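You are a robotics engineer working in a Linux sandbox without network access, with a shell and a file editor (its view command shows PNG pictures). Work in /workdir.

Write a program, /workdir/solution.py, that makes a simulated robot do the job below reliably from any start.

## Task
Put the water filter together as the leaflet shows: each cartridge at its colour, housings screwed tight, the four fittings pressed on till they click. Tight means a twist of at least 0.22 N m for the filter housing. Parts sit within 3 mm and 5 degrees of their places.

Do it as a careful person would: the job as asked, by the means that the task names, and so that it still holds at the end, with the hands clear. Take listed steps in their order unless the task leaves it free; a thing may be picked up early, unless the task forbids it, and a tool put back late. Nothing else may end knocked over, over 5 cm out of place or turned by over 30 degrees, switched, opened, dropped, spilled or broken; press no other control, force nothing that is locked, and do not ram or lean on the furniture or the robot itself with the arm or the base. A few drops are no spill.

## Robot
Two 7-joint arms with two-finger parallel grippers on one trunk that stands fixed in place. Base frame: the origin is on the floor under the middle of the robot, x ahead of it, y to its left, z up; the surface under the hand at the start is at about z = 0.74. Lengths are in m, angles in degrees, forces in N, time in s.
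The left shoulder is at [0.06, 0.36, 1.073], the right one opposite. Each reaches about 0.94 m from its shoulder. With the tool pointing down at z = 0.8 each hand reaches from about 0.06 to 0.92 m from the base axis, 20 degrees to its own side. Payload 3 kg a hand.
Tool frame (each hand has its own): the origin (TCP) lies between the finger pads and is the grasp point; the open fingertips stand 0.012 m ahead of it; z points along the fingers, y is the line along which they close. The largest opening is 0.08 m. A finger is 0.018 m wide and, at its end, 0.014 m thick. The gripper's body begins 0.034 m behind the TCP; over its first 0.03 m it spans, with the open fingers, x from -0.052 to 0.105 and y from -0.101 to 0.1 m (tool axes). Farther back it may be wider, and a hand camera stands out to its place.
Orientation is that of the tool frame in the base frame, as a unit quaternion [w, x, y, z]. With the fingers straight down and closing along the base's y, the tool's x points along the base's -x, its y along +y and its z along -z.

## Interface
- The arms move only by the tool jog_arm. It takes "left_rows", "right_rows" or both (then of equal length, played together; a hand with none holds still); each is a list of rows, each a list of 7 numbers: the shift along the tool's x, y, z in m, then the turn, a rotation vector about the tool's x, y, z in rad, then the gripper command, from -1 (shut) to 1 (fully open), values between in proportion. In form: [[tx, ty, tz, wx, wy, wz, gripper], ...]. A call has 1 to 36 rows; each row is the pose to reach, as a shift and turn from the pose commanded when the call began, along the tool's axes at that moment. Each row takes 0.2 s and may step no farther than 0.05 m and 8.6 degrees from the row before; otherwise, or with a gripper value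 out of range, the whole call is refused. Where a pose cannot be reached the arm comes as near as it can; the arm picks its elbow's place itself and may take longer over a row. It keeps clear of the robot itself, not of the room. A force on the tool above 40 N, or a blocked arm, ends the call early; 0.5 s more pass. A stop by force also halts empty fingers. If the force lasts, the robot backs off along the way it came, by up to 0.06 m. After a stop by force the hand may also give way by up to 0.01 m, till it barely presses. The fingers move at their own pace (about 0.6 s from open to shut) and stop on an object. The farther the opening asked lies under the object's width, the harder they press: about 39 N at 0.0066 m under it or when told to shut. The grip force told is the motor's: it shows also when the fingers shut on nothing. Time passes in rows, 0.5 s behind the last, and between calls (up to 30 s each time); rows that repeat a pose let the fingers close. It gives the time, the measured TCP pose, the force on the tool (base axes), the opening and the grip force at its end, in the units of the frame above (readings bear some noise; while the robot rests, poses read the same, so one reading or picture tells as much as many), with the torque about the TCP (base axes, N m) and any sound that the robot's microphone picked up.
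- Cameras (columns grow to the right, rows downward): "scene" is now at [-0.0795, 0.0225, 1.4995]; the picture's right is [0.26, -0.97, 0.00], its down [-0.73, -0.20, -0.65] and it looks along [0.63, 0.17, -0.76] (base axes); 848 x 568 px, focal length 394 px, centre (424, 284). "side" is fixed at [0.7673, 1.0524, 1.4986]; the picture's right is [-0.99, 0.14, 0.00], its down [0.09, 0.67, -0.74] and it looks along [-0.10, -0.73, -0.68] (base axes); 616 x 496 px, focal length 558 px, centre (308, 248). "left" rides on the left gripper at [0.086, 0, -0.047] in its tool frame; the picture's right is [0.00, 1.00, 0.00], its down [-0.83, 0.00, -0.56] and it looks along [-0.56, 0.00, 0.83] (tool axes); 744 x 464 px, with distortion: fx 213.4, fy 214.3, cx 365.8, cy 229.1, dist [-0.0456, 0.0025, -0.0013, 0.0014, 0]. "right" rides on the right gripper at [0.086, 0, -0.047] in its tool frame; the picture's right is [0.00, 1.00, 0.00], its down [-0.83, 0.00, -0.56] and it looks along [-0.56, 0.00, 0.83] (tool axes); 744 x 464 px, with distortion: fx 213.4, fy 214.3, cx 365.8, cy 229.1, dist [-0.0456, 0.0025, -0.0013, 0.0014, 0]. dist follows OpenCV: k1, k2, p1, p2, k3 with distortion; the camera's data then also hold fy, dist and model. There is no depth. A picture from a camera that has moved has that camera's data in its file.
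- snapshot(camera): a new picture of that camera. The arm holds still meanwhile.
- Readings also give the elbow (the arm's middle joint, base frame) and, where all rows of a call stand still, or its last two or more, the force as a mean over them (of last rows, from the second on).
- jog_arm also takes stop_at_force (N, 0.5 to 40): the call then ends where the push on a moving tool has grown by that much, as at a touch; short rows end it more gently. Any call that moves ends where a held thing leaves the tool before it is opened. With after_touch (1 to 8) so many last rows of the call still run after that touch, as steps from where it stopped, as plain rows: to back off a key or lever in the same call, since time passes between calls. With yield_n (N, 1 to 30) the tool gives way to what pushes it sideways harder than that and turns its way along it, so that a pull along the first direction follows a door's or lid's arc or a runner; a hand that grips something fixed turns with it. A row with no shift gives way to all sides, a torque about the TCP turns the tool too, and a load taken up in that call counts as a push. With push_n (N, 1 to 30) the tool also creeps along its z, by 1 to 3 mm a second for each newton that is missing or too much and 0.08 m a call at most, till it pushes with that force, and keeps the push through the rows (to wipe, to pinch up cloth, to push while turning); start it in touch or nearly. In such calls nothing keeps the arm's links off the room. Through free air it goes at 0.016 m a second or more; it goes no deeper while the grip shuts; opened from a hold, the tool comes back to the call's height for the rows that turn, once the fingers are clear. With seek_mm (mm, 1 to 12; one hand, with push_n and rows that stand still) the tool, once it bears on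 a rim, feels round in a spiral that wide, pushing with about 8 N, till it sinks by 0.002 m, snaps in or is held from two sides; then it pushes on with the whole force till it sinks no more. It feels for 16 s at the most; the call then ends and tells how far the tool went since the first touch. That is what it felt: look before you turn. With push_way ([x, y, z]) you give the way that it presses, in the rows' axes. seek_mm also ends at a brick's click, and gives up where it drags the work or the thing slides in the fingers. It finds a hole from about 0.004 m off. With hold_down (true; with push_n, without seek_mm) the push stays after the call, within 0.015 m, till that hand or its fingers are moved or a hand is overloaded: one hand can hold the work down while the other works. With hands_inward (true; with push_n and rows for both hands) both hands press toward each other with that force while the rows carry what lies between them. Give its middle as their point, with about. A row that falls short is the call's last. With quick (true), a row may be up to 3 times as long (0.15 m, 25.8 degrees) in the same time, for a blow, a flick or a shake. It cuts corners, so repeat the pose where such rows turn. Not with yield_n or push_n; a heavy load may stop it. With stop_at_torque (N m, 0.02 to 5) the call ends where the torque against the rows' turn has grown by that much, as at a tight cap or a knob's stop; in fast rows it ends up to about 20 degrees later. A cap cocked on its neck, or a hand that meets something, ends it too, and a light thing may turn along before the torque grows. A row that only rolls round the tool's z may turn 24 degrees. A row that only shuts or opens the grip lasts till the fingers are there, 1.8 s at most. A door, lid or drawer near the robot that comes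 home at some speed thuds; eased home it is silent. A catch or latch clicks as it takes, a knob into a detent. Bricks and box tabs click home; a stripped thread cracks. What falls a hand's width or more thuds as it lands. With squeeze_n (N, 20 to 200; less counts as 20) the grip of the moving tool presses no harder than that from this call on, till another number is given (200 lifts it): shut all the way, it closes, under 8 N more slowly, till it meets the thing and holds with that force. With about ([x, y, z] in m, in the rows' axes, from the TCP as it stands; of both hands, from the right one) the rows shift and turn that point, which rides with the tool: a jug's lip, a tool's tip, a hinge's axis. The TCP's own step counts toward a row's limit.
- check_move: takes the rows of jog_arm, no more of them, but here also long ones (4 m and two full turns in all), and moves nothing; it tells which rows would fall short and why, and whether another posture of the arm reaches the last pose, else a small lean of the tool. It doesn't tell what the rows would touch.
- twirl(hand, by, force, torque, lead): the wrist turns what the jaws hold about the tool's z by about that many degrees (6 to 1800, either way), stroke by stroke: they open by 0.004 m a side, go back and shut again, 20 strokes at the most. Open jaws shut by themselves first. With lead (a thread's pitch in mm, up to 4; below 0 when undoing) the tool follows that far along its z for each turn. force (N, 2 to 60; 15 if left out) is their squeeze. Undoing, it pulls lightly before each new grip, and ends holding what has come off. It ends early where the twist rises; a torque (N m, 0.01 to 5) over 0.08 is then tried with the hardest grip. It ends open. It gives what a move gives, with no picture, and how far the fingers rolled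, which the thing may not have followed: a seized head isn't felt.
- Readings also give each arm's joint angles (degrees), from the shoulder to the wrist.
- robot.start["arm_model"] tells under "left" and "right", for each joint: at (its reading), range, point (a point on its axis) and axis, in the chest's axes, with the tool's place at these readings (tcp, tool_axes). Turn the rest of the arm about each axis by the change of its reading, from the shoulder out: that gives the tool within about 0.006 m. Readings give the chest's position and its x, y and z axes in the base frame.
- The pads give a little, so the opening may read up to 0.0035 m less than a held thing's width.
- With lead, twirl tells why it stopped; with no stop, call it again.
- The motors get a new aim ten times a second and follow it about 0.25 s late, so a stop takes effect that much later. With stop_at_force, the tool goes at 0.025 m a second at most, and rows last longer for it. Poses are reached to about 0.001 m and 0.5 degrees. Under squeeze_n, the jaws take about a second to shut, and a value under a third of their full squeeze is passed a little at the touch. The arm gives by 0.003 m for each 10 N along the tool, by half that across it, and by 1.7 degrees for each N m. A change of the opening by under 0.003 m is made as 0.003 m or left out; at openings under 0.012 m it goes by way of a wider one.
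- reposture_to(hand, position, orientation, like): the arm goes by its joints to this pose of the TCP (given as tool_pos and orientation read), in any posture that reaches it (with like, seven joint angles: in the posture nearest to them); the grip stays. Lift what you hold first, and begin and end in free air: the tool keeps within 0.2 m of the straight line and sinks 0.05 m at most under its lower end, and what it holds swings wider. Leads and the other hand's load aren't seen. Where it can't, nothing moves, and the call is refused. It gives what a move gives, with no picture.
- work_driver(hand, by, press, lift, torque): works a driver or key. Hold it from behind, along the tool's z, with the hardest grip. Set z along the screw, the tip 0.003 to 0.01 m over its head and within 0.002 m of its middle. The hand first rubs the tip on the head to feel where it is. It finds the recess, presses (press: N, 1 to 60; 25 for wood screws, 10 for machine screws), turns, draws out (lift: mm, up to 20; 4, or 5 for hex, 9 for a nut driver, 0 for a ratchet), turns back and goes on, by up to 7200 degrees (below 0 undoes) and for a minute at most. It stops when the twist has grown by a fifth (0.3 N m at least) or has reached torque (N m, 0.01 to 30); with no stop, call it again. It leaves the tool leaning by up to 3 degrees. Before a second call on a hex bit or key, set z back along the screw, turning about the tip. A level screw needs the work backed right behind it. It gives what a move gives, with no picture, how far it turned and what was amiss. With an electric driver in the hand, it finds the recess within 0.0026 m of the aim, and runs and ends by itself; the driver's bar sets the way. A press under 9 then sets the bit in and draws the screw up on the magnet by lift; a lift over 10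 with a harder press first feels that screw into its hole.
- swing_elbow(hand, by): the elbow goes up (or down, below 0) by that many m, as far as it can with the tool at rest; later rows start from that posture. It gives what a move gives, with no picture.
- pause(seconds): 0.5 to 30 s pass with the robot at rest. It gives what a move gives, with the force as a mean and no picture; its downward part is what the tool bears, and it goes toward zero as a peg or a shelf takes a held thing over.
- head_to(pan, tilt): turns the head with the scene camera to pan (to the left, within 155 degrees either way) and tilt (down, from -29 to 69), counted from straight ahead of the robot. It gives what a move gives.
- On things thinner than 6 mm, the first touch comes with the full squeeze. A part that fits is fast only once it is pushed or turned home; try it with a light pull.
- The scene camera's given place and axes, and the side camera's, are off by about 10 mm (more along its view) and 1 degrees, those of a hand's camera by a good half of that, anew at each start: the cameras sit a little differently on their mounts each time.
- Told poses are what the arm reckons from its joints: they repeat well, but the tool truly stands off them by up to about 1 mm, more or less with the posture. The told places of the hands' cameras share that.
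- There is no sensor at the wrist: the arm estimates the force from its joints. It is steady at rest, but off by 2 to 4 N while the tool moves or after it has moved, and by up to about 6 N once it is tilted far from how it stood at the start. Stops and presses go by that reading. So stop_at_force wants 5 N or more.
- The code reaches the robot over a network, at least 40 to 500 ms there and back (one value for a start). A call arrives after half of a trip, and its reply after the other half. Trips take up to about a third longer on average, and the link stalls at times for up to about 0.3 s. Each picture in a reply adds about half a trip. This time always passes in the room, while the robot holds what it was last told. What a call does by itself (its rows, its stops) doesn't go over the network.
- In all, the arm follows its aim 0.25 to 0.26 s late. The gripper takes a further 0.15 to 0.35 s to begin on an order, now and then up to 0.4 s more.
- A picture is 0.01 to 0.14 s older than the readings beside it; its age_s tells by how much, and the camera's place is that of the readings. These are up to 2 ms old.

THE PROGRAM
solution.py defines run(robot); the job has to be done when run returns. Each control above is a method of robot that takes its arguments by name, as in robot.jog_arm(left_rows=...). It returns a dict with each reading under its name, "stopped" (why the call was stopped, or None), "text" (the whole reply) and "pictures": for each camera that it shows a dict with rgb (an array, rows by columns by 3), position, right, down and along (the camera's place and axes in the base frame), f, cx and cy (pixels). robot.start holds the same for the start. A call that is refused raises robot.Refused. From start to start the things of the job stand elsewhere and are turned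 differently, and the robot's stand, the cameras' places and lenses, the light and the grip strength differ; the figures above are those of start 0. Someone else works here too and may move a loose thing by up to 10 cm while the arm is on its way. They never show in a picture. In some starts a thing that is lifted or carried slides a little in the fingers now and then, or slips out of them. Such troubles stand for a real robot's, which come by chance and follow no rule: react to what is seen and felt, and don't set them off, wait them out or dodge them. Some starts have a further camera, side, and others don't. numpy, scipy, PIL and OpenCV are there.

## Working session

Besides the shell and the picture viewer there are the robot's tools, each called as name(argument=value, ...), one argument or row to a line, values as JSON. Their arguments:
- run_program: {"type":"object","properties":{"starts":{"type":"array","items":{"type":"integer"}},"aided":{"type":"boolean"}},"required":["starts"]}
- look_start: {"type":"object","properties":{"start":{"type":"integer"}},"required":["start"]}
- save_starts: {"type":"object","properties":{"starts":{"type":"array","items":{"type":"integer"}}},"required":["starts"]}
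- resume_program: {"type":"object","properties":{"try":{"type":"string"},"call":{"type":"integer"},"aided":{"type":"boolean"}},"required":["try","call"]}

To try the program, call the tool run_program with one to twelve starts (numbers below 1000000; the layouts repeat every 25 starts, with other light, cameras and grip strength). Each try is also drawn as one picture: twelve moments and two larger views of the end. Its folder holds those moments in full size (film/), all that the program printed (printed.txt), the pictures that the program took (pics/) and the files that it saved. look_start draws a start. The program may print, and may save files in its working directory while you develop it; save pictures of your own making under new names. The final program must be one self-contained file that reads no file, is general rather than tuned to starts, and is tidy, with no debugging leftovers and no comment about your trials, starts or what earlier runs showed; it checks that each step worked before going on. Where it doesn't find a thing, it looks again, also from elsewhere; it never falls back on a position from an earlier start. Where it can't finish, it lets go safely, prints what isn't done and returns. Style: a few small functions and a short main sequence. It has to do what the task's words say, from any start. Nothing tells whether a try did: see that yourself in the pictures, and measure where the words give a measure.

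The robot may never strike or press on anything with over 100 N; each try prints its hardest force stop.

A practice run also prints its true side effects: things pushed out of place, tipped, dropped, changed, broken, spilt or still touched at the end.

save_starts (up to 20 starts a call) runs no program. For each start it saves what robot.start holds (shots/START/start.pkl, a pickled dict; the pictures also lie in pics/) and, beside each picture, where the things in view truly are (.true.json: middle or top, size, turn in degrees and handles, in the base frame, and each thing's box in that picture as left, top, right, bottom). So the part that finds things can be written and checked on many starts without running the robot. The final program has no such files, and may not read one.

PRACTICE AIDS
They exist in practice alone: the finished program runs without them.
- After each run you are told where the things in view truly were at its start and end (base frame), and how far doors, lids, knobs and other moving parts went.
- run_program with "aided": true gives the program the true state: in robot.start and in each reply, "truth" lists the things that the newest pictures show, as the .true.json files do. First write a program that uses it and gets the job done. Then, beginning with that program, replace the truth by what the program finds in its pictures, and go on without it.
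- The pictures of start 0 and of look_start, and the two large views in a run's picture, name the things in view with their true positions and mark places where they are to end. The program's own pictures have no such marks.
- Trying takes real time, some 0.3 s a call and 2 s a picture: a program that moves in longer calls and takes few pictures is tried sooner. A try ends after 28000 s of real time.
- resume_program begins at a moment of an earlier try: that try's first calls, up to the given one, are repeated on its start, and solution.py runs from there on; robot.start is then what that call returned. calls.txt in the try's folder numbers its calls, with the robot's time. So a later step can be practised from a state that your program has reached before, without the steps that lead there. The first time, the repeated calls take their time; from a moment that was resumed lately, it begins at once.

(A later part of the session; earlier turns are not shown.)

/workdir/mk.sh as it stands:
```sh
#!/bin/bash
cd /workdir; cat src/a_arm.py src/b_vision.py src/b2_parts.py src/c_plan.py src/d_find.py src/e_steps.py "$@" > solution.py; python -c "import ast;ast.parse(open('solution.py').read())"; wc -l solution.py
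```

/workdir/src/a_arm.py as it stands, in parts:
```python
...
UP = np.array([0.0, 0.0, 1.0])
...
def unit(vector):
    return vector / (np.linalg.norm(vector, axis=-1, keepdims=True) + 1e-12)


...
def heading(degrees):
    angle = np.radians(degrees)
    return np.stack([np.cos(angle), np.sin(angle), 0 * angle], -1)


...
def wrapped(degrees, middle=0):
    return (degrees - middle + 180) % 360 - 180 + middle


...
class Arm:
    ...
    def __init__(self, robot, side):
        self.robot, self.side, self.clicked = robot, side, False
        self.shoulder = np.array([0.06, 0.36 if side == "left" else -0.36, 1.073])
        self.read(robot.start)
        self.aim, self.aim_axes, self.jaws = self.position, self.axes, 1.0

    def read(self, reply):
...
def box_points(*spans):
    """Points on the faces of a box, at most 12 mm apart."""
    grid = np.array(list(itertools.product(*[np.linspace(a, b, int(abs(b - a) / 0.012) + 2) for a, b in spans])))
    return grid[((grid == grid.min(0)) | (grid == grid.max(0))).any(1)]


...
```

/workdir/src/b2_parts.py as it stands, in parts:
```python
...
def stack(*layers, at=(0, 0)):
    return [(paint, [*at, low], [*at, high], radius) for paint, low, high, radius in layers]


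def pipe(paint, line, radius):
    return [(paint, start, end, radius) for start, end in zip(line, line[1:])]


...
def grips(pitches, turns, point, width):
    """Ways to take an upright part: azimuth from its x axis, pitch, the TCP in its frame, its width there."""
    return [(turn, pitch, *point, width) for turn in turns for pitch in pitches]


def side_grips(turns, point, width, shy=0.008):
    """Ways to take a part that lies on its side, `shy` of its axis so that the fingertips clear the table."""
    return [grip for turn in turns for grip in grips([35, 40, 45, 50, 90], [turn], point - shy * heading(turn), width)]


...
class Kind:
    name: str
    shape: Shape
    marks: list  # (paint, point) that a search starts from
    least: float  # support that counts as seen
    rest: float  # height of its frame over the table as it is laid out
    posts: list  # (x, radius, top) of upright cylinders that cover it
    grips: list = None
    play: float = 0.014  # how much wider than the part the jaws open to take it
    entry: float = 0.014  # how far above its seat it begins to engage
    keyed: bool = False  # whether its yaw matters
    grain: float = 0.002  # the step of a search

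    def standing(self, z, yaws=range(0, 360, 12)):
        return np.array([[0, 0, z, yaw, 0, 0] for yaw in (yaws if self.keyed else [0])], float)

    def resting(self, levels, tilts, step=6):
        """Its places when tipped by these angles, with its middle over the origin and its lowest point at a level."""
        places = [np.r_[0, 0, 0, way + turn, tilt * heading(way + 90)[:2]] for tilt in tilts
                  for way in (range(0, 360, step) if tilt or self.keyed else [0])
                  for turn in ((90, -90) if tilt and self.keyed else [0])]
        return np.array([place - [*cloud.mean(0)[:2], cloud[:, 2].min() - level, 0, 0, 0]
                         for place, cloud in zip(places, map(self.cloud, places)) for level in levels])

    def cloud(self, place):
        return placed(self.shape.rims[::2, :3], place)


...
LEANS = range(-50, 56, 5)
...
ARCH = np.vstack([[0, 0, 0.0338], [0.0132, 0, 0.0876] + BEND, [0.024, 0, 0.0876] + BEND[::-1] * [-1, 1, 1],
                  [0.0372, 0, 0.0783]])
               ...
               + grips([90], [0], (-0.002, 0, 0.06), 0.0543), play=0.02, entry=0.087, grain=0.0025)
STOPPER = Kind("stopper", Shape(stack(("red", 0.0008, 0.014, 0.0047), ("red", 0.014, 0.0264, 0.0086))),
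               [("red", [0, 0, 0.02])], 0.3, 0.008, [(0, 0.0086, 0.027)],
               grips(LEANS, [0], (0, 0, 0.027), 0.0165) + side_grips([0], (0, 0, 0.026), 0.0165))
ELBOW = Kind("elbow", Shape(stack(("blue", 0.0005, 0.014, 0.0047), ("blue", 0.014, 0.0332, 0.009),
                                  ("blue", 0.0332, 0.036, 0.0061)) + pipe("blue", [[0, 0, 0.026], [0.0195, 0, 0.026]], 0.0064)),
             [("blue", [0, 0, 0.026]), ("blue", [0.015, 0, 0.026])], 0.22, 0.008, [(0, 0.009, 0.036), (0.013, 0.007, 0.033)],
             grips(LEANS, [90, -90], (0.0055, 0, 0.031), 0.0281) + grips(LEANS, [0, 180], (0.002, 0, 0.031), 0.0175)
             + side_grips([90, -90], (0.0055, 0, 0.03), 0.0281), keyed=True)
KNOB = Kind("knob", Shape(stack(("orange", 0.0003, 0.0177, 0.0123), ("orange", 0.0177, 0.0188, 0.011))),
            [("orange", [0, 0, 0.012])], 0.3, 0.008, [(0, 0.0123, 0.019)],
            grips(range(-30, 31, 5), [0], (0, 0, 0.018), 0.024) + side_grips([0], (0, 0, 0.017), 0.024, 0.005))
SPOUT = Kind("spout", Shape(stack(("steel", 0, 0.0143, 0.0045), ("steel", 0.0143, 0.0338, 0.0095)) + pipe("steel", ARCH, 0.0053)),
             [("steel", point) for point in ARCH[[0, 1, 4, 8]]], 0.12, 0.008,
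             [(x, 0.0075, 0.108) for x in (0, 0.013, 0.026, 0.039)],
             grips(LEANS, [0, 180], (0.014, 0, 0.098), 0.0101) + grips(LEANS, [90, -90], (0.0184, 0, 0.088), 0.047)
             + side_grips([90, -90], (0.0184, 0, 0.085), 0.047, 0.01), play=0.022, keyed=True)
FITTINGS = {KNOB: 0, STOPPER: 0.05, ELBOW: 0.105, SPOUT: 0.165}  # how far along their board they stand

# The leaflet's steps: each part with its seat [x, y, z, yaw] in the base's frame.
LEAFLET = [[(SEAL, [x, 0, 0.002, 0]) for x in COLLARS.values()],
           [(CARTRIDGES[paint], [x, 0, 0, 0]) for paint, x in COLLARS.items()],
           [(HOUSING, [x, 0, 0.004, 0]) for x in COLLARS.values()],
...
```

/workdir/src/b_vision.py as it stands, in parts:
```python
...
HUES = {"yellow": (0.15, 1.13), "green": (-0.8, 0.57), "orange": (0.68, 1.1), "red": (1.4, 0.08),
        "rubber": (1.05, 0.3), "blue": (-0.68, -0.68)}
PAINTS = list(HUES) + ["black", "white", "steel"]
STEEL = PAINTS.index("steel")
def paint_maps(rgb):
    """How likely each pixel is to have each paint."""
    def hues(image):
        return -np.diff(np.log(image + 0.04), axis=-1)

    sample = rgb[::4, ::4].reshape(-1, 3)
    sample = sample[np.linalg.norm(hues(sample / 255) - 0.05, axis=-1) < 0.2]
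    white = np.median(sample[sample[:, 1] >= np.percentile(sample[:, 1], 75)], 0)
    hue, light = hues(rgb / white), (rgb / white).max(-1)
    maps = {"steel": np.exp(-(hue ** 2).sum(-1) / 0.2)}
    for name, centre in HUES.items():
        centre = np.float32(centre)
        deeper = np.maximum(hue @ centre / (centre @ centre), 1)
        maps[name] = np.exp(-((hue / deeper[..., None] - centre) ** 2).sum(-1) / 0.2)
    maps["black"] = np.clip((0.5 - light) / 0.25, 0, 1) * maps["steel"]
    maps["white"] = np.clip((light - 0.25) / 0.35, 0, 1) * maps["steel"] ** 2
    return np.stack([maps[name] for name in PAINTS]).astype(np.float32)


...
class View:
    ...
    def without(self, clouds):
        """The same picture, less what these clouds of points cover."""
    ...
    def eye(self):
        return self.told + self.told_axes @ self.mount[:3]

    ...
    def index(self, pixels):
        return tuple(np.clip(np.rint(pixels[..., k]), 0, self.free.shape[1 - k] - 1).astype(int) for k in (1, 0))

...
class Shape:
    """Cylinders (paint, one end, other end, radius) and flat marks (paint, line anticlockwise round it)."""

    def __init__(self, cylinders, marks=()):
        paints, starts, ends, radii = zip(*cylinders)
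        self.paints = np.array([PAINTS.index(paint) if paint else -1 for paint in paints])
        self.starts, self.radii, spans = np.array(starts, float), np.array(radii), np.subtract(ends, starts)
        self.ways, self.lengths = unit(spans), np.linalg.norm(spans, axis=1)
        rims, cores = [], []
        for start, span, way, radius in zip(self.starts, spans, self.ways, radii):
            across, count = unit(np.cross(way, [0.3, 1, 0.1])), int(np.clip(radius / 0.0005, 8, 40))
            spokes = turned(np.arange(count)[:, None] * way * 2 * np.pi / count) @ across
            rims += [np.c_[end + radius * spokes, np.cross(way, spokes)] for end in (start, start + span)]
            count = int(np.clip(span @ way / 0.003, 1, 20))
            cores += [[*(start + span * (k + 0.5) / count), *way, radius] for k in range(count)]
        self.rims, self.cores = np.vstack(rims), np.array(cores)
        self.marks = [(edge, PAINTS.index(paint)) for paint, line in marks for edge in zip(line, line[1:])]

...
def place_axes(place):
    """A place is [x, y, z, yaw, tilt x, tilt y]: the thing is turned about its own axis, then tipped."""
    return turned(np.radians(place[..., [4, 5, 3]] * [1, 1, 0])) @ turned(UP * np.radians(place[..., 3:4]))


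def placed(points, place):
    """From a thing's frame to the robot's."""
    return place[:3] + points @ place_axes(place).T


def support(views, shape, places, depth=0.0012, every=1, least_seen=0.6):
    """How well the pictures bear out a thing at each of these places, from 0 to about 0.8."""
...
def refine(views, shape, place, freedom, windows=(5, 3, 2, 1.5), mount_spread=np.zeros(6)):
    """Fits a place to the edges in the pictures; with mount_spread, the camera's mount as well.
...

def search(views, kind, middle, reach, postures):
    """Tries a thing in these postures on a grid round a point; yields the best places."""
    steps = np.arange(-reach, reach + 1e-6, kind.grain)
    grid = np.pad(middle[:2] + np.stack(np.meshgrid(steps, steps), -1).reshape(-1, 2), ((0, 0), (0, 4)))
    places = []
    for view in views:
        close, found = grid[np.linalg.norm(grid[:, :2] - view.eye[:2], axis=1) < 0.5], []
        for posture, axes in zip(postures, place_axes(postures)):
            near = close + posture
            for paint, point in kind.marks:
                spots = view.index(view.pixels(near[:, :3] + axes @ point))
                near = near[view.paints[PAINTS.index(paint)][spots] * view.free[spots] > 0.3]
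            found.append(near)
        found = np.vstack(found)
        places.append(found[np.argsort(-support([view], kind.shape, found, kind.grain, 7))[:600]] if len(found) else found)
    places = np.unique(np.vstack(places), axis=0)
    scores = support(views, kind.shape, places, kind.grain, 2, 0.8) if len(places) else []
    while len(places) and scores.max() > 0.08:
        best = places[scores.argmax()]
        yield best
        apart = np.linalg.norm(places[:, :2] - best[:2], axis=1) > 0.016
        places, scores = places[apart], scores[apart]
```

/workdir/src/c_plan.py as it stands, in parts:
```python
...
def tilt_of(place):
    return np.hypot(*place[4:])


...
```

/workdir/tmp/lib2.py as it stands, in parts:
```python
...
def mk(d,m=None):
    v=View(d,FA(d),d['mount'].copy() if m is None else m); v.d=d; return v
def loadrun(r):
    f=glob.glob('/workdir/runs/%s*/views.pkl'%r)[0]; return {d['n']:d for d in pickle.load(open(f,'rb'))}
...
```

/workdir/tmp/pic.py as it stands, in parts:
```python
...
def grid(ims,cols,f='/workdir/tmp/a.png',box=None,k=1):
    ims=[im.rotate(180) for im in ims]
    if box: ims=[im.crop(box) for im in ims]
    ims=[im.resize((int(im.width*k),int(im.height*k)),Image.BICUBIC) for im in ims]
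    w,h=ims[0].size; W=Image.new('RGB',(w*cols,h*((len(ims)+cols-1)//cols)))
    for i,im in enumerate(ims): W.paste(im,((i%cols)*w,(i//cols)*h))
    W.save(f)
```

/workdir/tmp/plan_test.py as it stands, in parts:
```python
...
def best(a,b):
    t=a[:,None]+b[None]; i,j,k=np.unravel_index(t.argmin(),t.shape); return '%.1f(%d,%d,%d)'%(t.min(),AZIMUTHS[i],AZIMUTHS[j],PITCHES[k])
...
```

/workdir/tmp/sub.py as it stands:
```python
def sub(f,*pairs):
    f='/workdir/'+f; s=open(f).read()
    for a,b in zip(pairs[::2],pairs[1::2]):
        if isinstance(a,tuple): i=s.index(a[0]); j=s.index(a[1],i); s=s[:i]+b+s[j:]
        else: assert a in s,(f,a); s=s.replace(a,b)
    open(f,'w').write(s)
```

View /workdir/tmp/a.png

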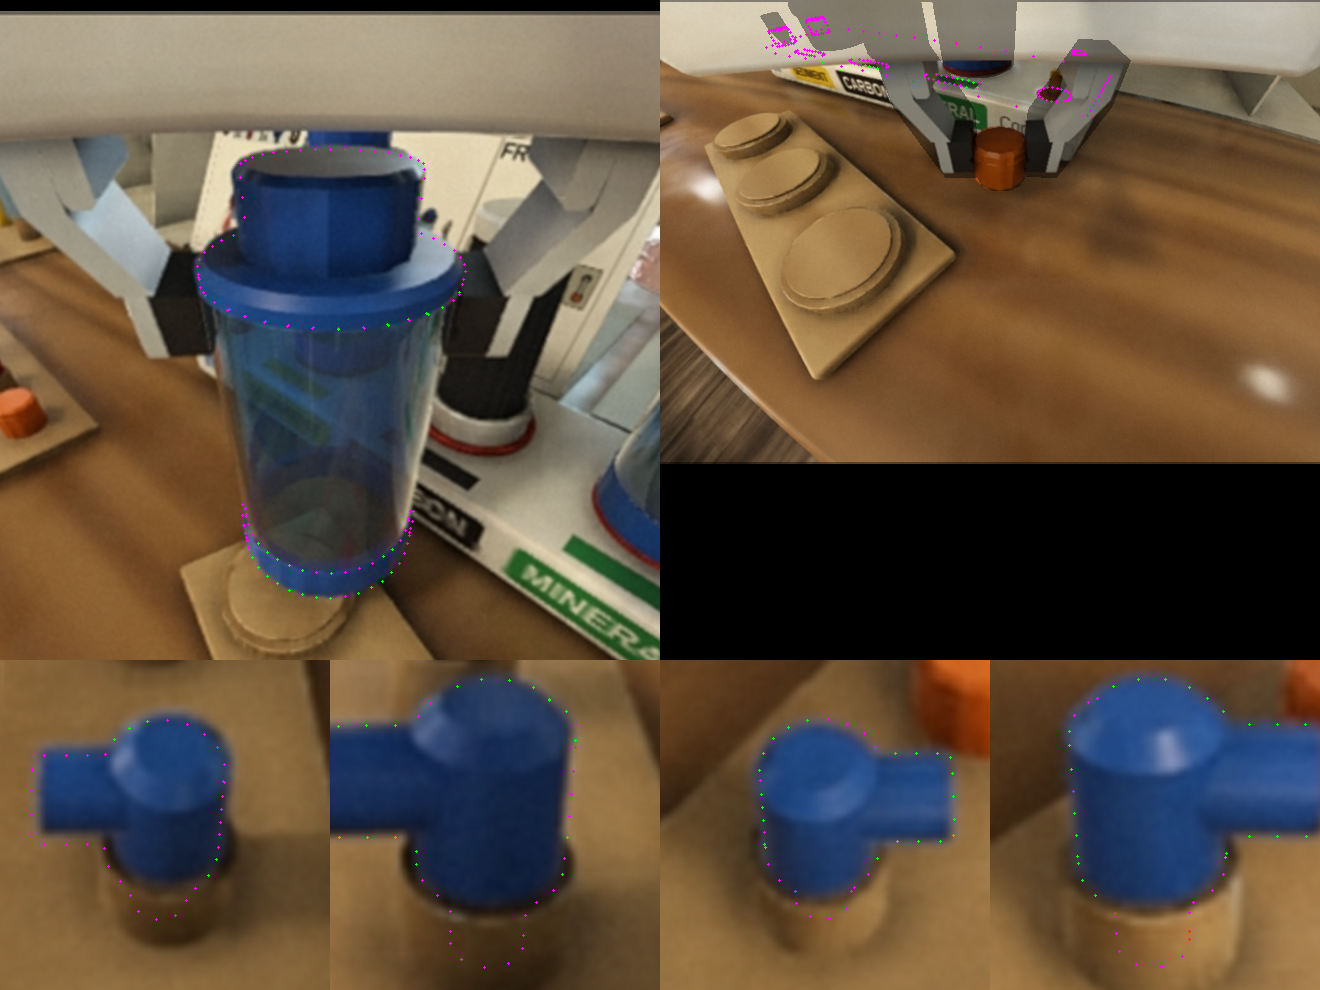

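```bash
cd /workdir && cat tmp/sub.py && python - <<'EOF'
exec(open('/workdir/tmp/sub.py').read())
sub('src/b_vision.py',
'PAINTS = list(HUES) + ["black", "white", "steel"]','PAINTS = list(HUES) + ["black", "white", "dark", "steel"]',
'''    maps["white"] =''','''    maps["dark"] = np.clip(1.5 - 2 * light / (cv2.dilate(light, np.ones((15, 15))) + 0.01), 0, 1)
    maps["white"] =''')
sub('src/b2_parts.py',
'''FITTINGS = {KNOB''','''HOLE = Kind("hole", Shape(stack(("dark", 0.0139, 0.014, 0.005))), [("dark", [0, 0, 0.014])], 0.35, 0.008, [], grain=0.0015)
FITTINGS = {KNOB''')
EOF
cat > tmp/h1.py <<'EOF'
exec(open('/workdir/tmp/lib2.py').read())
for r in ('032_start14','032_start21'):
    D=loadrun(r)
    for n,d in D.items():
        T={t['name']:t for t in d['truth']}
        if 'fittings board' not in T or d['part'] not in('elbow','knob','spout'): continue
        b=T['fittings board']; v=mk(d); v=v.without(v.fingers); out=[]
        for off in (-.0325,.0225):
            p=np.r_[b['centre'][:2]+off*heading(b['yaw']+180)[:2],.748,0,0,0]
            q=refine([v],HOLE.shape,p,[.004,.004,0,0,0,0],(6,4,2,1.5,1.5)); u=unit((q[:3]-v.eye)*[1,1,0])
            out.append('%s sup %.2f along %.1f side %.1f elev %.0f'%((q-p)[:2]*1000,support([v],HOLE.shape,q)[0],(q-p)[:3]@u*1000,(q-p)[:3]@np.cross(UP,u)*1000,np.degrees(np.arcsin(-unit(q[:3]+[0,0,.014]-v.eye)[2]))))
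        print(n,d['part'],b['centre'],b['yaw'],*out)
EOF
python tmp/h1.py
```

```text
def sub(f,*pairs):
    f='/workdir/'+f; s=open(f).read()
    for a,b in zip(pairs[::2],pairs[1::2]):
        if isinstance(a,tuple): i=s.index(a[0]); j=s.index(a[1],i); s=s[:i]+b+s[j:]
        else: assert a in s,(f,a); s=s.replace(a,b)
    open(f,'w').write(s)
646 elbow [0.778, 0.599, 0.751] -137.0 [1.0744 1.4073] sup 0.97 along 1.6 side 0.7 elev 72 [-0.7416 -1.071 ] sup -0.09 along -1.2 side -0.4 elev 56
648 elbow [0.778, 0.599, 0.751] -137.0 [0.9534 1.7254] sup 0.98 along 1.7 side 1.1 elev 61 [-2.0325 -3.0629] sup -0.03 along -3.4 side -1.3 elev 41
657 elbow [0.778, 0.599, 0.751] -137.0 [1.0758 1.3121] sup 1.00 along 1.6 side -0.7 elev 33 [0.791 1.092] sup 0.89 along 1.3 side -0.2 elev 24
666 elbow [0.776, 0.6, 0.751] -138.0 [-4.083   1.2271] sup 0.06 along -0.4 side -4.2 elev 56 [1.4568 0.7717] sup 0.95 along -0.1 side 1.6 elev 66
668 elbow [0.776, 0.6, 0.751] -138.0 [1.6822 5.8491] sup 0.14 along -6.0 side 1.1 elev 42 [1.6009 0.7176] sup 0.93 along 0.1 side 1.8 elev 51
677 elbow [0.776, 0.599, 0.751] -138.0 [0. 0.] sup 0.00 along 0.0 side 0.0 elev 32 [0. 0.] sup 0.00 along 0.0 side 0.0 elev 26
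680 elbow [0.776, 0.599, 0.751] -138.0 [0. 0.] sup 0.00 along 0.0 side 0.0 elev 24 [0. 0.] sup 0.00 along 0.0 side 0.0 elev 23
692 knob [0.776, 0.599, 0.751] -138.0 [2.0095 1.6011] sup 0.92 along 1.9 side 1.8 elev 57 [1.6236 1.9421] sup 0.99 along 1.9 side 1.6 elev 48
694 knob [0.776, 0.599, 0.751] -138.0 [1.2297 1.9696] sup 0.90 along 1.0 side 2.1 elev 43 [0.837  2.1909] sup 0.85 along 1.2 side 2.0 elev 34
706 knob [0.776, 0.599, 0.751] -138.0 [0.2925 0.4849] sup 0.75 along 0.5 side 0.2 elev 46 [0.0459 0.7629] sup 0.72 along 0.5 side 0.6 elev 42
725 spout [0.776, 0.599, 0.751] -138.0 [1.0618 1.5688] sup 0.79 along 0.2 side 1.9 elev 50 [0.5481 1.6788] sup 0.83 along 0.2 side 1.8 elev 46
728 spout [0.776, 0.599, 0.751] -138.0 [1.5953 2.1501] sup 0.78 along -1.3 side 2.4 elev 56 [1.191  2.2057] sup 0.91 along -0.6 side 2.4 elev 57
732 spout [0.776, 0.599, 0.751] -138.0 [1.5286 1.158 ] sup 0.93 along 1.7 side 0.8 elev 59 [1.3043 1.5448] sup 0.97 along 1.8 side 1.0 elev 50
735 spout [0.776, 0.599, 0.751] -138.0 [2.0486 1.4103] sup 0.87 along -1.5 side 2.0 elev 50 [1.8799 1.7494] sup 0.85 along -1.2 side 2.3 elev 56
737 spout [0.776, 0.599, 0.751] -138.0 [2.0292 1.4616] sup 0.81 along -1.6 side 2.0 elev 39 [1.7488 1.5896] sup 0.89 along -1.2 side 2.1 elev 45
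571 elbow [0.766, 0.548, 0.751] -143.0 [2.4855 1.8882] sup 0.90 along 3.0 side 1.0 elev 67 [-3.2631  0.7026] sup 0.19 along -2.5 side 2.2 elev 53
575 elbow [0.766, 0.548, 0.751] -143.0 [2.334  2.0651] sup 0.98 along 2.8 side -1.3 elev 69 [-2.3409 -0.3134] sup -0.06 along -1.6 side 1.7 elev 55
577 elbow [0.766, 0.548, 0.751] -143.0 [2.1092 1.8252] sup 0.94 along 2.5 side -1.3 elev 55 [-1.1883 -2.7395] sup -0.10 along -2.9 side -0.7 elev 39
587 elbow [0.766, 0.548, 0.751] -143.0 [2.3988 2.0785] sup 1.00 along -2.9 side -1.2 elev 29 [2.2614 1.7165] sup 0.95 along -2.4 side -1.6 elev 45
596 elbow [0.766, 0.548, 0.751] -143.0 [2.045  1.7934] sup 0.96 along 2.7 side -0.0 elev 54 [1.7411 1.563 ] sup 0.94 along 2.3 side 0.1 elev 43
600 elbow [0.766, 0.548, 0.751] -143.0 [1.8051 1.5188] sup 0.89 along 1.1 side 2.1 elev 66 [1.5822 1.5754] sup 0.78 along 1.4 side 1.7 elev 61
602 elbow [0.766, 0.548, 0.751] -143.0 [1.5607 1.739 ] sup 0.79 along 1.0 side 2.1 elev 60 [1.5636 1.6721] sup 0.85 along 1.5 side 1.7 elev 53
605 elbow [0.766, 0.548, 0.751] -143.0 [2.1195 2.3872] sup 0.90 along -2.3 side 2.2 elev 70 [1.9827 2.226 ] sup 0.89 along -0.2 side 3.0 elev 73
609 elbow [0.766, 0.548, 0.751] -143.0 [2.0355 1.5831] sup 0.91 along 2.6 side -0.1 elev 59 [1.989  1.5483] sup 0.91 along 2.5 side -0.1 elev 50
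612 elbow [0.766, 0.548, 0.751] -143.0 [1.8684 1.9725] sup 0.88 along 0.1 side 2.7 elev 74 [1.7887 1.8088] sup 0.89 along 1.8 side 1.8 elev 65
614 elbow [0.766, 0.548, 0.751] -143.0 [1.8884 1.9273] sup 0.87 along -0.0 side 2.7 elev 66 [1.7049 1.8193] sup 0.87 along 1.7 side 1.8 elev 54
624 elbow [0.766, 0.548, 0.751] -143.0 [2.2384 1.5816] sup 0.99 along 1.6 side -2.2 elev 47 [-3.3923  2.8219] sup 0.13 along 1.8 side 4.0 elev 38
632 elbow [0.767, 0.548, 0.751] -143.0 [1.5908 1.6771] sup 0.85 along 1.6 side 1.7 elev 58 [1.374  1.5494] sup 0.87 along 1.7 side 1.2 elev 46
636 elbow [0.767, 0.548, 0.751] -143.0 [0.9545 1.6751] sup 0.80 along 0.2 side 1.9 elev 66 [0.5782 1.6305] sup 0.87 along 0.4 side 1.7 elev 61
638 elbow [0.767, 0.548, 0.751] -143.0 [1.1106 2.0453] sup 0.79 along 0.4 side 2.3 elev 60 [0.7592 2.0144] sup 0.87 along 0.7 side 2.0 elev 53
641 elbow [0.767, 0.548, 0.751] -143.0 [1.3467 2.3391] sup 0.89 along -2.3 side 1.5 elev 69 [1.3    1.9994] sup 0.92 along -0.5 side 2.3 elev 72
645 elbow [0.767, 0.548, 0.751] -143.0 [1.1069 1.5088] sup 0.93 along 1.8 side 0.5 elev 59 [1.0497 1.5137] sup 0.92 along 1.8 side 0.5 elev 50
650 elbow [0.767, 0.548, 0.751] -143.0 [0.8521 1.8636] sup 0.83 along 0.1 side 2.0 elev 66 [0.5294 1.647 ] sup 0.84 along 0.4 side 1.7 elev 61
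653 elbow [0.767, 0.548, 0.751] -143.0 [0.9969 2.046 ] sup 0.83 along 0.4 side 2.2 elev 61 [0.8283 1.9329] sup 0.92 along 0.8 side 1.9 elev 53
656 elbow [0.767, 0.548, 0.751] -143.0 [1.0274 2.3931] sup 0.93 along -2.4 side 1.1 elev 71 [0.92   2.1953] sup 0.94 along -0.7 side 2.3 elev 74
660 elbow [0.767, 0.548, 0.751] -143.0 [1.5272 1.6504] sup 0.95 along 2.2 side 0.2 elev 59 [1.5131 1.4292] sup 0.86 along 2.1 side 0.1 elev 49
663 elbow [0.767, 0.548, 0.751] -143.0 [0.6823 2.086 ] sup 0.90 along 0.6 side 2.1 elev 68 [0.5941 1.9717] sup 0.88 along 1.1 side 1.8 elev 56
665 elbow [0.767, 0.548, 0.751] -143.0 [1.0248 2.3751] sup 0.86 along 0.8 side 2.5 elev 58 [0.9539 2.2984] sup 0.89 along 1.4 side 2.0 elev 44
673 elbow [0.767, 0.55, 0.751] -143.0 [1.8017 0.9261] sup 0.87 along 1.6 side 1.3 elev 68 [1.4685 0.5501] sup 0.89 along 1.5 side 0.5 elev 62
676 elbow [0.767, 0.55, 0.751] -143.0 [1.5553 0.9937] sup 0.80 along 1.1 side 1.5 elev 60 [1.51   0.8242] sup 0.86 along 1.5 side 0.9 elev 53
679 elbow [0.767, 0.55, 0.751] -143.0 [1.8388 1.6208] sup 0.90 along -1.5 side 1.9 elev 69 [1.85 1.41] sup 0.90 along 0.3 side 2.3 elev 72
683 elbow [0.767, 0.55, 0.751] -143.0 [1.9128 0.9666] sup 0.93 along 2.1 side -0.4 elev 60 [2.0814 0.7975] sup 0.93 along 2.1 side -0.6 elev 50
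688 elbow [0.767, 0.55, 0.751] -143.0 [1.545  0.8916] sup 0.86 along 1.1 side 1.4 elev 66 [1.2182 0.7444] sup 0.81 along 1.1 side 0.9 elev 61
690 elbow [0.767, 0.55, 0.751] -143.0 [1.5902 1.3339] sup 0.77 along 1.1 side 1.8 elev 60 [1.35  0.995] sup 0.85 along 1.3 side 1.0 elev 53
693 elbow [0.767, 0.55, 0.751] -143.0 [1.9456 1.4449] sup 0.88 along -1.3 side 2.0 elev 70 [1.9083 1.2434] sup 0.89 along 0.5 side 2.2 elev 73
697 elbow [0.767, 0.55, 0.751] -143.0 [2.1969 0.9432] sup 0.99 along 2.3 side -0.7 elev 59 [2.0596 0.6831] sup 0.94 along 2.0 side -0.8 elev 50
702 elbow [0.767, 0.55, 0.751] -143.0 [1.7943 0.9776] sup 0.84 along 1.3 side 1.6 elev 66 [1.2715 0.9   ] sup 0.81 along 1.2 side 1.0 elev 61
704 elbow [0.767, 0.55, 0.751] -143.0 [1.5988 1.151 ] sup 0.82 along 1.2 side 1.6 elev 60 [1.593  0.9879] sup 0.78 along 1.6 side 1.0 elev 53
707 elbow [0.767, 0.55, 0.751] -143.0 [1.8997 1.6561] sup 0.93 along -1.6 side 2.0 elev 71 [1.8081 1.2778] sup 0.89 along 0.5 side 2.2 elev 73
711 elbow [0.767, 0.55, 0.751] -143.0 [1.7732 0.6992] sup 0.96 along 1.8 side -0.6 elev 59 [1.6739 0.418 ] sup 0.97 along 1.6 side -0.8 elev 49
716 elbow [0.767, 0.55, 0.751] -143.0 [1.6739 1.0766] sup 0.81 along 1.2 side 1.6 elev 66 [1.3945 1.0171] sup 0.85 along 1.3 side 1.1 elev 61
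718 elbow [0.767, 0.55, 0.751] -143.0 [1.4506 1.25  ] sup 0.78 along 1.0 side 1.6 elev 60 [1.1921 0.8312] sup 0.82 along 1.2 side 0.9 elev 53
721 elbow [0.767, 0.55, 0.751] -143.0 [1.9898 1.5161] sup 0.91 along -1.4 side 2.1 elev 70 [1.9831 1.1925] sup 0.91 along 0.6 side 2.2 elev 73
725 elbow [0.767, 0.55, 0.751] -143.0 [2.0709 0.8633] sup 0.91 along 2.1 side -0.6 elev 59 [2.0157 0.925 ] sup 0.95 along 2.2 side -0.5 elev 50
730 knob [0.767, 0.55, 0.751] -143.0 [1.3243 1.2563] sup 0.84 along 1.2 side 1.4 elev 59 [1.3    1.2502] sup 0.86 along 1.5 side 1.0 elev 50
732 knob [0.767, 0.55, 0.751] -143.0 [0. 0.] sup 0.00 along 0.0 side 0.0 elev 49 [1.4965 1.3307] sup 0.86 along 1.7 side 1.1 elev 39
769 spout [0.767, 0.55, 0.751] -143.0 [1.4568 1.2299] sup 0.65 along 0.4 side 1.9 elev 52 [1.334 1.06 ] sup 0.75 along 0.9 side 1.5 elev 48
772 spout [0.767, 0.55, 0.751] -143.0 [2.2007 1.1549] sup 0.92 along 2.3 side 0.8 elev 62 [2.1718 0.9712] sup 0.91 along 2.4 side 0.3 elev 52
776 spout [0.767, 0.55, 0.751] -143.0 [1.727  1.7193] sup 0.78 along -1.5 side 2.0 elev 56 [1.7416 1.5509] sup 0.84 along -0.5 side 2.3 elev 59
779 spout [0.767, 0.55, 0.751] -143.0 [1.9907 1.1457] sup 0.90 along -1.4 side 1.8 elev 56 [1.9918 0.9882] sup 0.85 along -0.7 side 2.1 elev 61
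781 spout [0.767, 0.55, 0.751] -143.0 [2.1854 1.2941] sup 0.86 along -1.5 side 2.0 elev 47 [2.1638 1.1627] sup 0.81 along -0.7 side 2.3 elev 53
```

```bash
cd /workdir && python - <<'EOF'
exec(open('/workdir/tmp/sub.py').read())
sub('src/b_vision.py',
'''    def __init__(self, cylinders, marks=()):
        paints, starts''','''    def __init__(self, cylinders, marks=()):
        self.cylinders = cylinders
        paints, starts''',
('def search(views','    places = np.unique'),
'''def search(views, kind, spots, postures):
    """Tries a thing in these postures at these spots; yields the best places."""
    spots, places = np.pad(spots, ((0, 0), (0, 4))), [np.zeros((0, 6))]
    for view in views:
        close, found = spots[np.linalg.norm(spots[:, :2] - view.eye[:2], axis=1) < 0.5], []
        for posture, axes in zip(postures, place_axes(postures)):
            near = close + posture
            for paint, point in kind.marks:
                pixels = view.index(view.pixels(near[:, :3] + axes @ point))
                near = near[view.paints[PAINTS.index(paint)][pixels] * view.free[pixels] > 0.3]
            found.append(near[::len(near) * len(postures) // 400000 + 1])
        found = np.vstack(found)
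        if len(found):
            places.append(found[np.argsort(-support([view], kind.shape, found, kind.grain, 7))[:600]])
''',
'''def search(views, kind, spots''','''def grid(middle, reach, step):
    steps = np.arange(-reach, reach + 1e-6, step)
    return middle[:2] + np.stack(np.meshgrid(steps, steps), -1).reshape(-1, 2)


def search(views, kind, spots''')
sub('src/a_arm.py','''    grid = np.array(list(itertools.product(*[np.linspace(a, b, int(abs(b - a) / 0.012) + 2) for a, b in spans])))
    return grid[((grid == grid.min(0)) | (grid == grid.max(0))).any(1)]''',
'''    points = np.array(list(itertools.product(*[np.linspace(a, b, int(abs(b - a) / 0.012) + 2) for a, b in spans])))
    return points[((points == points.min(0)) | (points == points.max(0))).any(1)]''')
sub('src/b2_parts.py',
'''    grain: float = 0.002  # the step of a search

    def standing(self, z, yaws=range(0, 360, 12)):
        return np.array([[0, 0, z, yaw, 0, 0] for yaw in (yaws if self.keyed else [0])], float)
''','''    grain: float = 0.002  # the step of a search
    stemmed: bool = False  # whether it stands in a holder
    lean: float = 0  # how far it then tips towards its x

    def shape_at(self, place):
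        hidden = self.stemmed and tilt_of(place) < 15
        return Shape(stack((None, 0, 0.0138, 0.0105)) + self.shape.cylinders[1:]) if hidden else self.shape

    def standing(self, z, yaws=range(0, 360, 12)):
        return np.array([[0, 0, z, yaw, *self.lean * heading(yaw + 90)[:2]] for yaw in (yaws if self.keyed else [0])])
''',
('STOPPER = Kind','# The leaflet'),
'''STOPPER = Kind("stopper", Shape(stack(("red", 0.0008, 0.014, 0.0047), ("red", 0.014, 0.0264, 0.0086))),
               [("red", [0, 0, 0.02])], 0.3, 0.0085, [(0, 0.0086, 0.027)],
               grips(LEANS, [0], (0, 0, 0.0305), 0.0165) + side_grips([0], (0, 0, 0.026), 0.0165), stemmed=True)
ELBOW = Kind("elbow", Shape(stack(("blue", 0.0005, 0.014, 0.0047), ("blue", 0.014, 0.0332, 0.009),
                                  ("blue", 0.0332, 0.036, 0.0061)) + pipe("blue", [[0, 0, 0.026], [0.0195, 0, 0.026]], 0.0064)),
             [("blue", [0, 0, 0.026]), ("blue", [0.015, 0, 0.026])], 0.25, 0.008, [(0, 0.009, 0.036), (0.013, 0.007, 0.033)],
             grips(LEANS, [90, -90], (0.0055, 0, 0.031), 0.0281) + grips(LEANS, [0, 180], (0.002, 0, 0.031), 0.0175)
             + side_grips([90, -90], (0.0055, 0, 0.03), 0.0281), keyed=True, stemmed=True)
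KNOB = Kind("knob", Shape(stack(("orange", 0.0003, 0.0177, 0.0123), ("orange", 0.0177, 0.0188, 0.011))),
            [("orange", [0, 0, 0.012])], 0.3, 0.0085, [(0, 0.0123, 0.019)],
            grips(range(-30, 31, 5), [0], (0, 0, 0.018), 0.024) + side_grips([0], (0, 0, 0.017), 0.024, 0.005))
SPOUT = Kind("spout", Shape(stack(("steel", 0, 0.0143, 0.0045), ("steel", 0.0143, 0.0338, 0.0095)) + pipe("steel", ARCH, 0.0053)),
             [("steel", point) for point in ARCH[[0, 1, 4, 8]]], 0.14, 0.008,
             [(x, 0.0075, 0.108) for x in (0, 0.013, 0.026, 0.039)],
             grips(LEANS, [0, 180], (0.014, 0, 0.098), 0.0101) + side_grips([90, -90], (0, 0, 0.058), 0.0101),
             play=0.022, keyed=True, stemmed=True, lean=6)
FITTINGS = {KNOB: -0.0775, STOPPER: -0.0275, ELBOW: 0.0275, SPOUT: 0.0875}  # where they stand along their board
BOARD = Kind("board", Shape([hole for x in (-0.0275, 0.0275) for hole in stack(("dark", 0.0139, 0.014, 0.005), at=(x, 0))]),
             [("dark", [x, 0, 0.014]) for x in (-0.0275, 0.0275)], 0.5, 0.008, [], keyed=True)

''')
EOF
cat > tmp/h2.py <<'EOF'
exec(open('/workdir/tmp/lib2.py').read())
for r in ('032_start14','032_start21'):
    D=loadrun(r)
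    for n,d in D.items():
        T={t['name']:t for t in d['truth']}
        if 'fittings board' not in T or d['part'] not in('knob','spout') and not (d['part']=='elbow' and n>640 and n%3==0): continue
        b=T['fittings board']; v=mk(d); v=v.without(v.fingers); out=[]
        p=np.r_[b['centre'][:2]-.0026*heading(b['yaw']+180)[:2],.748,b['yaw']+180,0,0]
        q=refine([v],BOARD.shape,p,[.004,.004,0,8,0,0],(6,4,2,1.5,1.5))
        stem=placed(np.array([.0875,0,0]),q); P=SPOUT.standing(0,range(0,360,3))+[*stem,0,0,0]
        sc=support([v],SPOUT.shape_at(P[0]),P); best=P[sc.argmax()]; t=T.get('spout')
        far=P+[*(.05*heading(b['yaw']+90)),0,0,0]
        print(n,d['part'],'board',(q-p)[:2]*1000,'%.1f sup %.2f'%((q-p)[3],support([v],BOARD.shape,q)[0]),'spout %.2f yaw %.0f'%(sc.max(),best[3]),t and (wrapped(t['yaw']+270),np.round((placed(np.array([.0165,0,.054]),best)-t['centre'])*1000,1),t['tilt']),'false %.2f'%support([v],SPOUT.shape_at(P[0]),far).max())
EOF
python tmp/h2.py
```

```text
648 elbow board [-0.5973 -0.1038] -0.7 sup 0.43 spout 0.23 yaw 141 (133.0, array([-1.9, -3.1, -0. ]), 6) false 0.11
657 elbow board [-0.7342 -0.3064] 0.1 sup 0.95 spout 0.11 yaw 132 (133.0, array([-0.5, -0.9, -0. ]), 6) false 0.02
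666 elbow board [-1.9688  1.1832] -5.4 sup 0.51 spout 0.05 yaw 186 (132.0, array([ -3.6, -23.7,  -0. ]), 6) false 0.02
692 knob board [0.0843 0.1822] 0.5 sup 0.96 spout 0.32 yaw 132 (132.0, array([-1.1, -0. , -0. ]), 6) false 0.03
694 knob board [-0.7532  0.487 ] 0.4 sup 0.87 spout 0.28 yaw 81 (132.0, array([16.4,  5.5, -0. ]), 6) false -0.01
706 knob board [-1.5406 -0.8917] 0.4 sup 0.76 spout 0.35 yaw 120 (132.0, array([ 1.1,  1.4, -0. ]), 6) false 0.12
725 spout board [-0.9291  0.0938] 0.3 sup 0.82 spout 0.39 yaw 132 (132.0, array([-2. , -0.3, -0. ]), 6) false 0.03
728 spout board [-0.3745  0.5519] 0.3 sup 0.86 spout 0.37 yaw 132 (132.0, array([-1.3,  0.1, -0. ]), 6) false 0.02
732 spout board [-0.3042 -0.2408] 0.5 sup 0.93 spout 0.34 yaw 144 (132.0, array([-4.6, -3.9, -0. ]), 6) false 0.04
735 spout board [0.1927 0.0062] 0.3 sup 0.85 spout 0.48 yaw 129 (132.0, array([ 0.1,  0.3, -0. ]), 6) false 0.07
737 spout board [ 0.1121 -0.0728] 0.3 sup 0.86 spout 0.48 yaw 129 (132.0, array([ 0. ,  0.2, -0. ]), 6) false 0.10
645 elbow board [-0.8126  0.0968] 0.0 sup 0.92 spout 0.26 yaw 126 (129.0, array([ 1. ,  1.1, -0. ]), 6) false 0.03
660 elbow board [-0.3514  0.1435] -0.2 sup 0.91 spout 0.31 yaw 126 (129.0, array([ 1.6,  0.9, -0. ]), 6) false 0.05
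663 elbow board [-1.2506  0.6037] -0.0 sup 0.89 spout 0.27 yaw 141 (129.0, array([-3.5, -2.5, -0. ]), 6) false 0.05
690 elbow board [-0.388  -0.2501] -0.2 sup 0.81 spout 0.33 yaw 138 (128.0, array([-2.8, -1.7, -0. ]), 7) false 0.04
693 elbow board [ 0.013  -0.1052] -0.1 sup 0.88 spout 0.25 yaw 153 (128.0, array([-5.7, -6.2, -0. ]), 7) false 0.01
702 elbow board [-0.3109 -0.4683] 0.2 sup 0.83 spout 0.30 yaw 135 (128.0, array([-2.3, -0.6, -0. ]), 7) false 0.03
711 elbow board [-0.1414 -0.8511] -0.2 sup 0.96 spout 0.28 yaw 126 (128.0, array([ 0.9,  0.9, -0. ]), 7) false 0.04
730 knob board [-0.5864 -0.1809] 0.0 sup 0.85 spout 0.29 yaw 153 (128.0, array([-6.4, -6.1, -0. ]), 7) false 0.05
732 knob board [-0.3658 -0.171 ] 0.2 sup 0.71 spout 0.26 yaw 54 (128.0, array([26.3,  2. , -0. ]), 7) false -0.01
769 spout board [-0.4792 -0.2854] -0.1 sup 0.69 spout 0.30 yaw 132 (128.0, array([-1.3,  0. , -0. ]), 6) false 0.04
772 spout board [ 0.3298 -0.3501] -0.1 sup 0.91 spout 0.36 yaw 141 (128.0, array([-2.9, -2.6, -0. ]), 6) false 0.05
776 spout board [-0.1701  0.1969] -0.1 sup 0.82 spout 0.30 yaw 147 (128.0, array([-4.7, -3.9, -0. ]), 6) false 0.03
779 spout board [ 0.0893 -0.3664] -0.1 sup 0.88 spout 0.32 yaw 132 (128.0, array([-0.8, -0. , -0. ]), 6) false -0.01
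781 spout board [ 0.2673 -0.2038] -0.1 sup 0.83 spout 0.28 yaw 144 (128.0, array([-3.7, -3.2, -0. ]), 6) false 0.05
```

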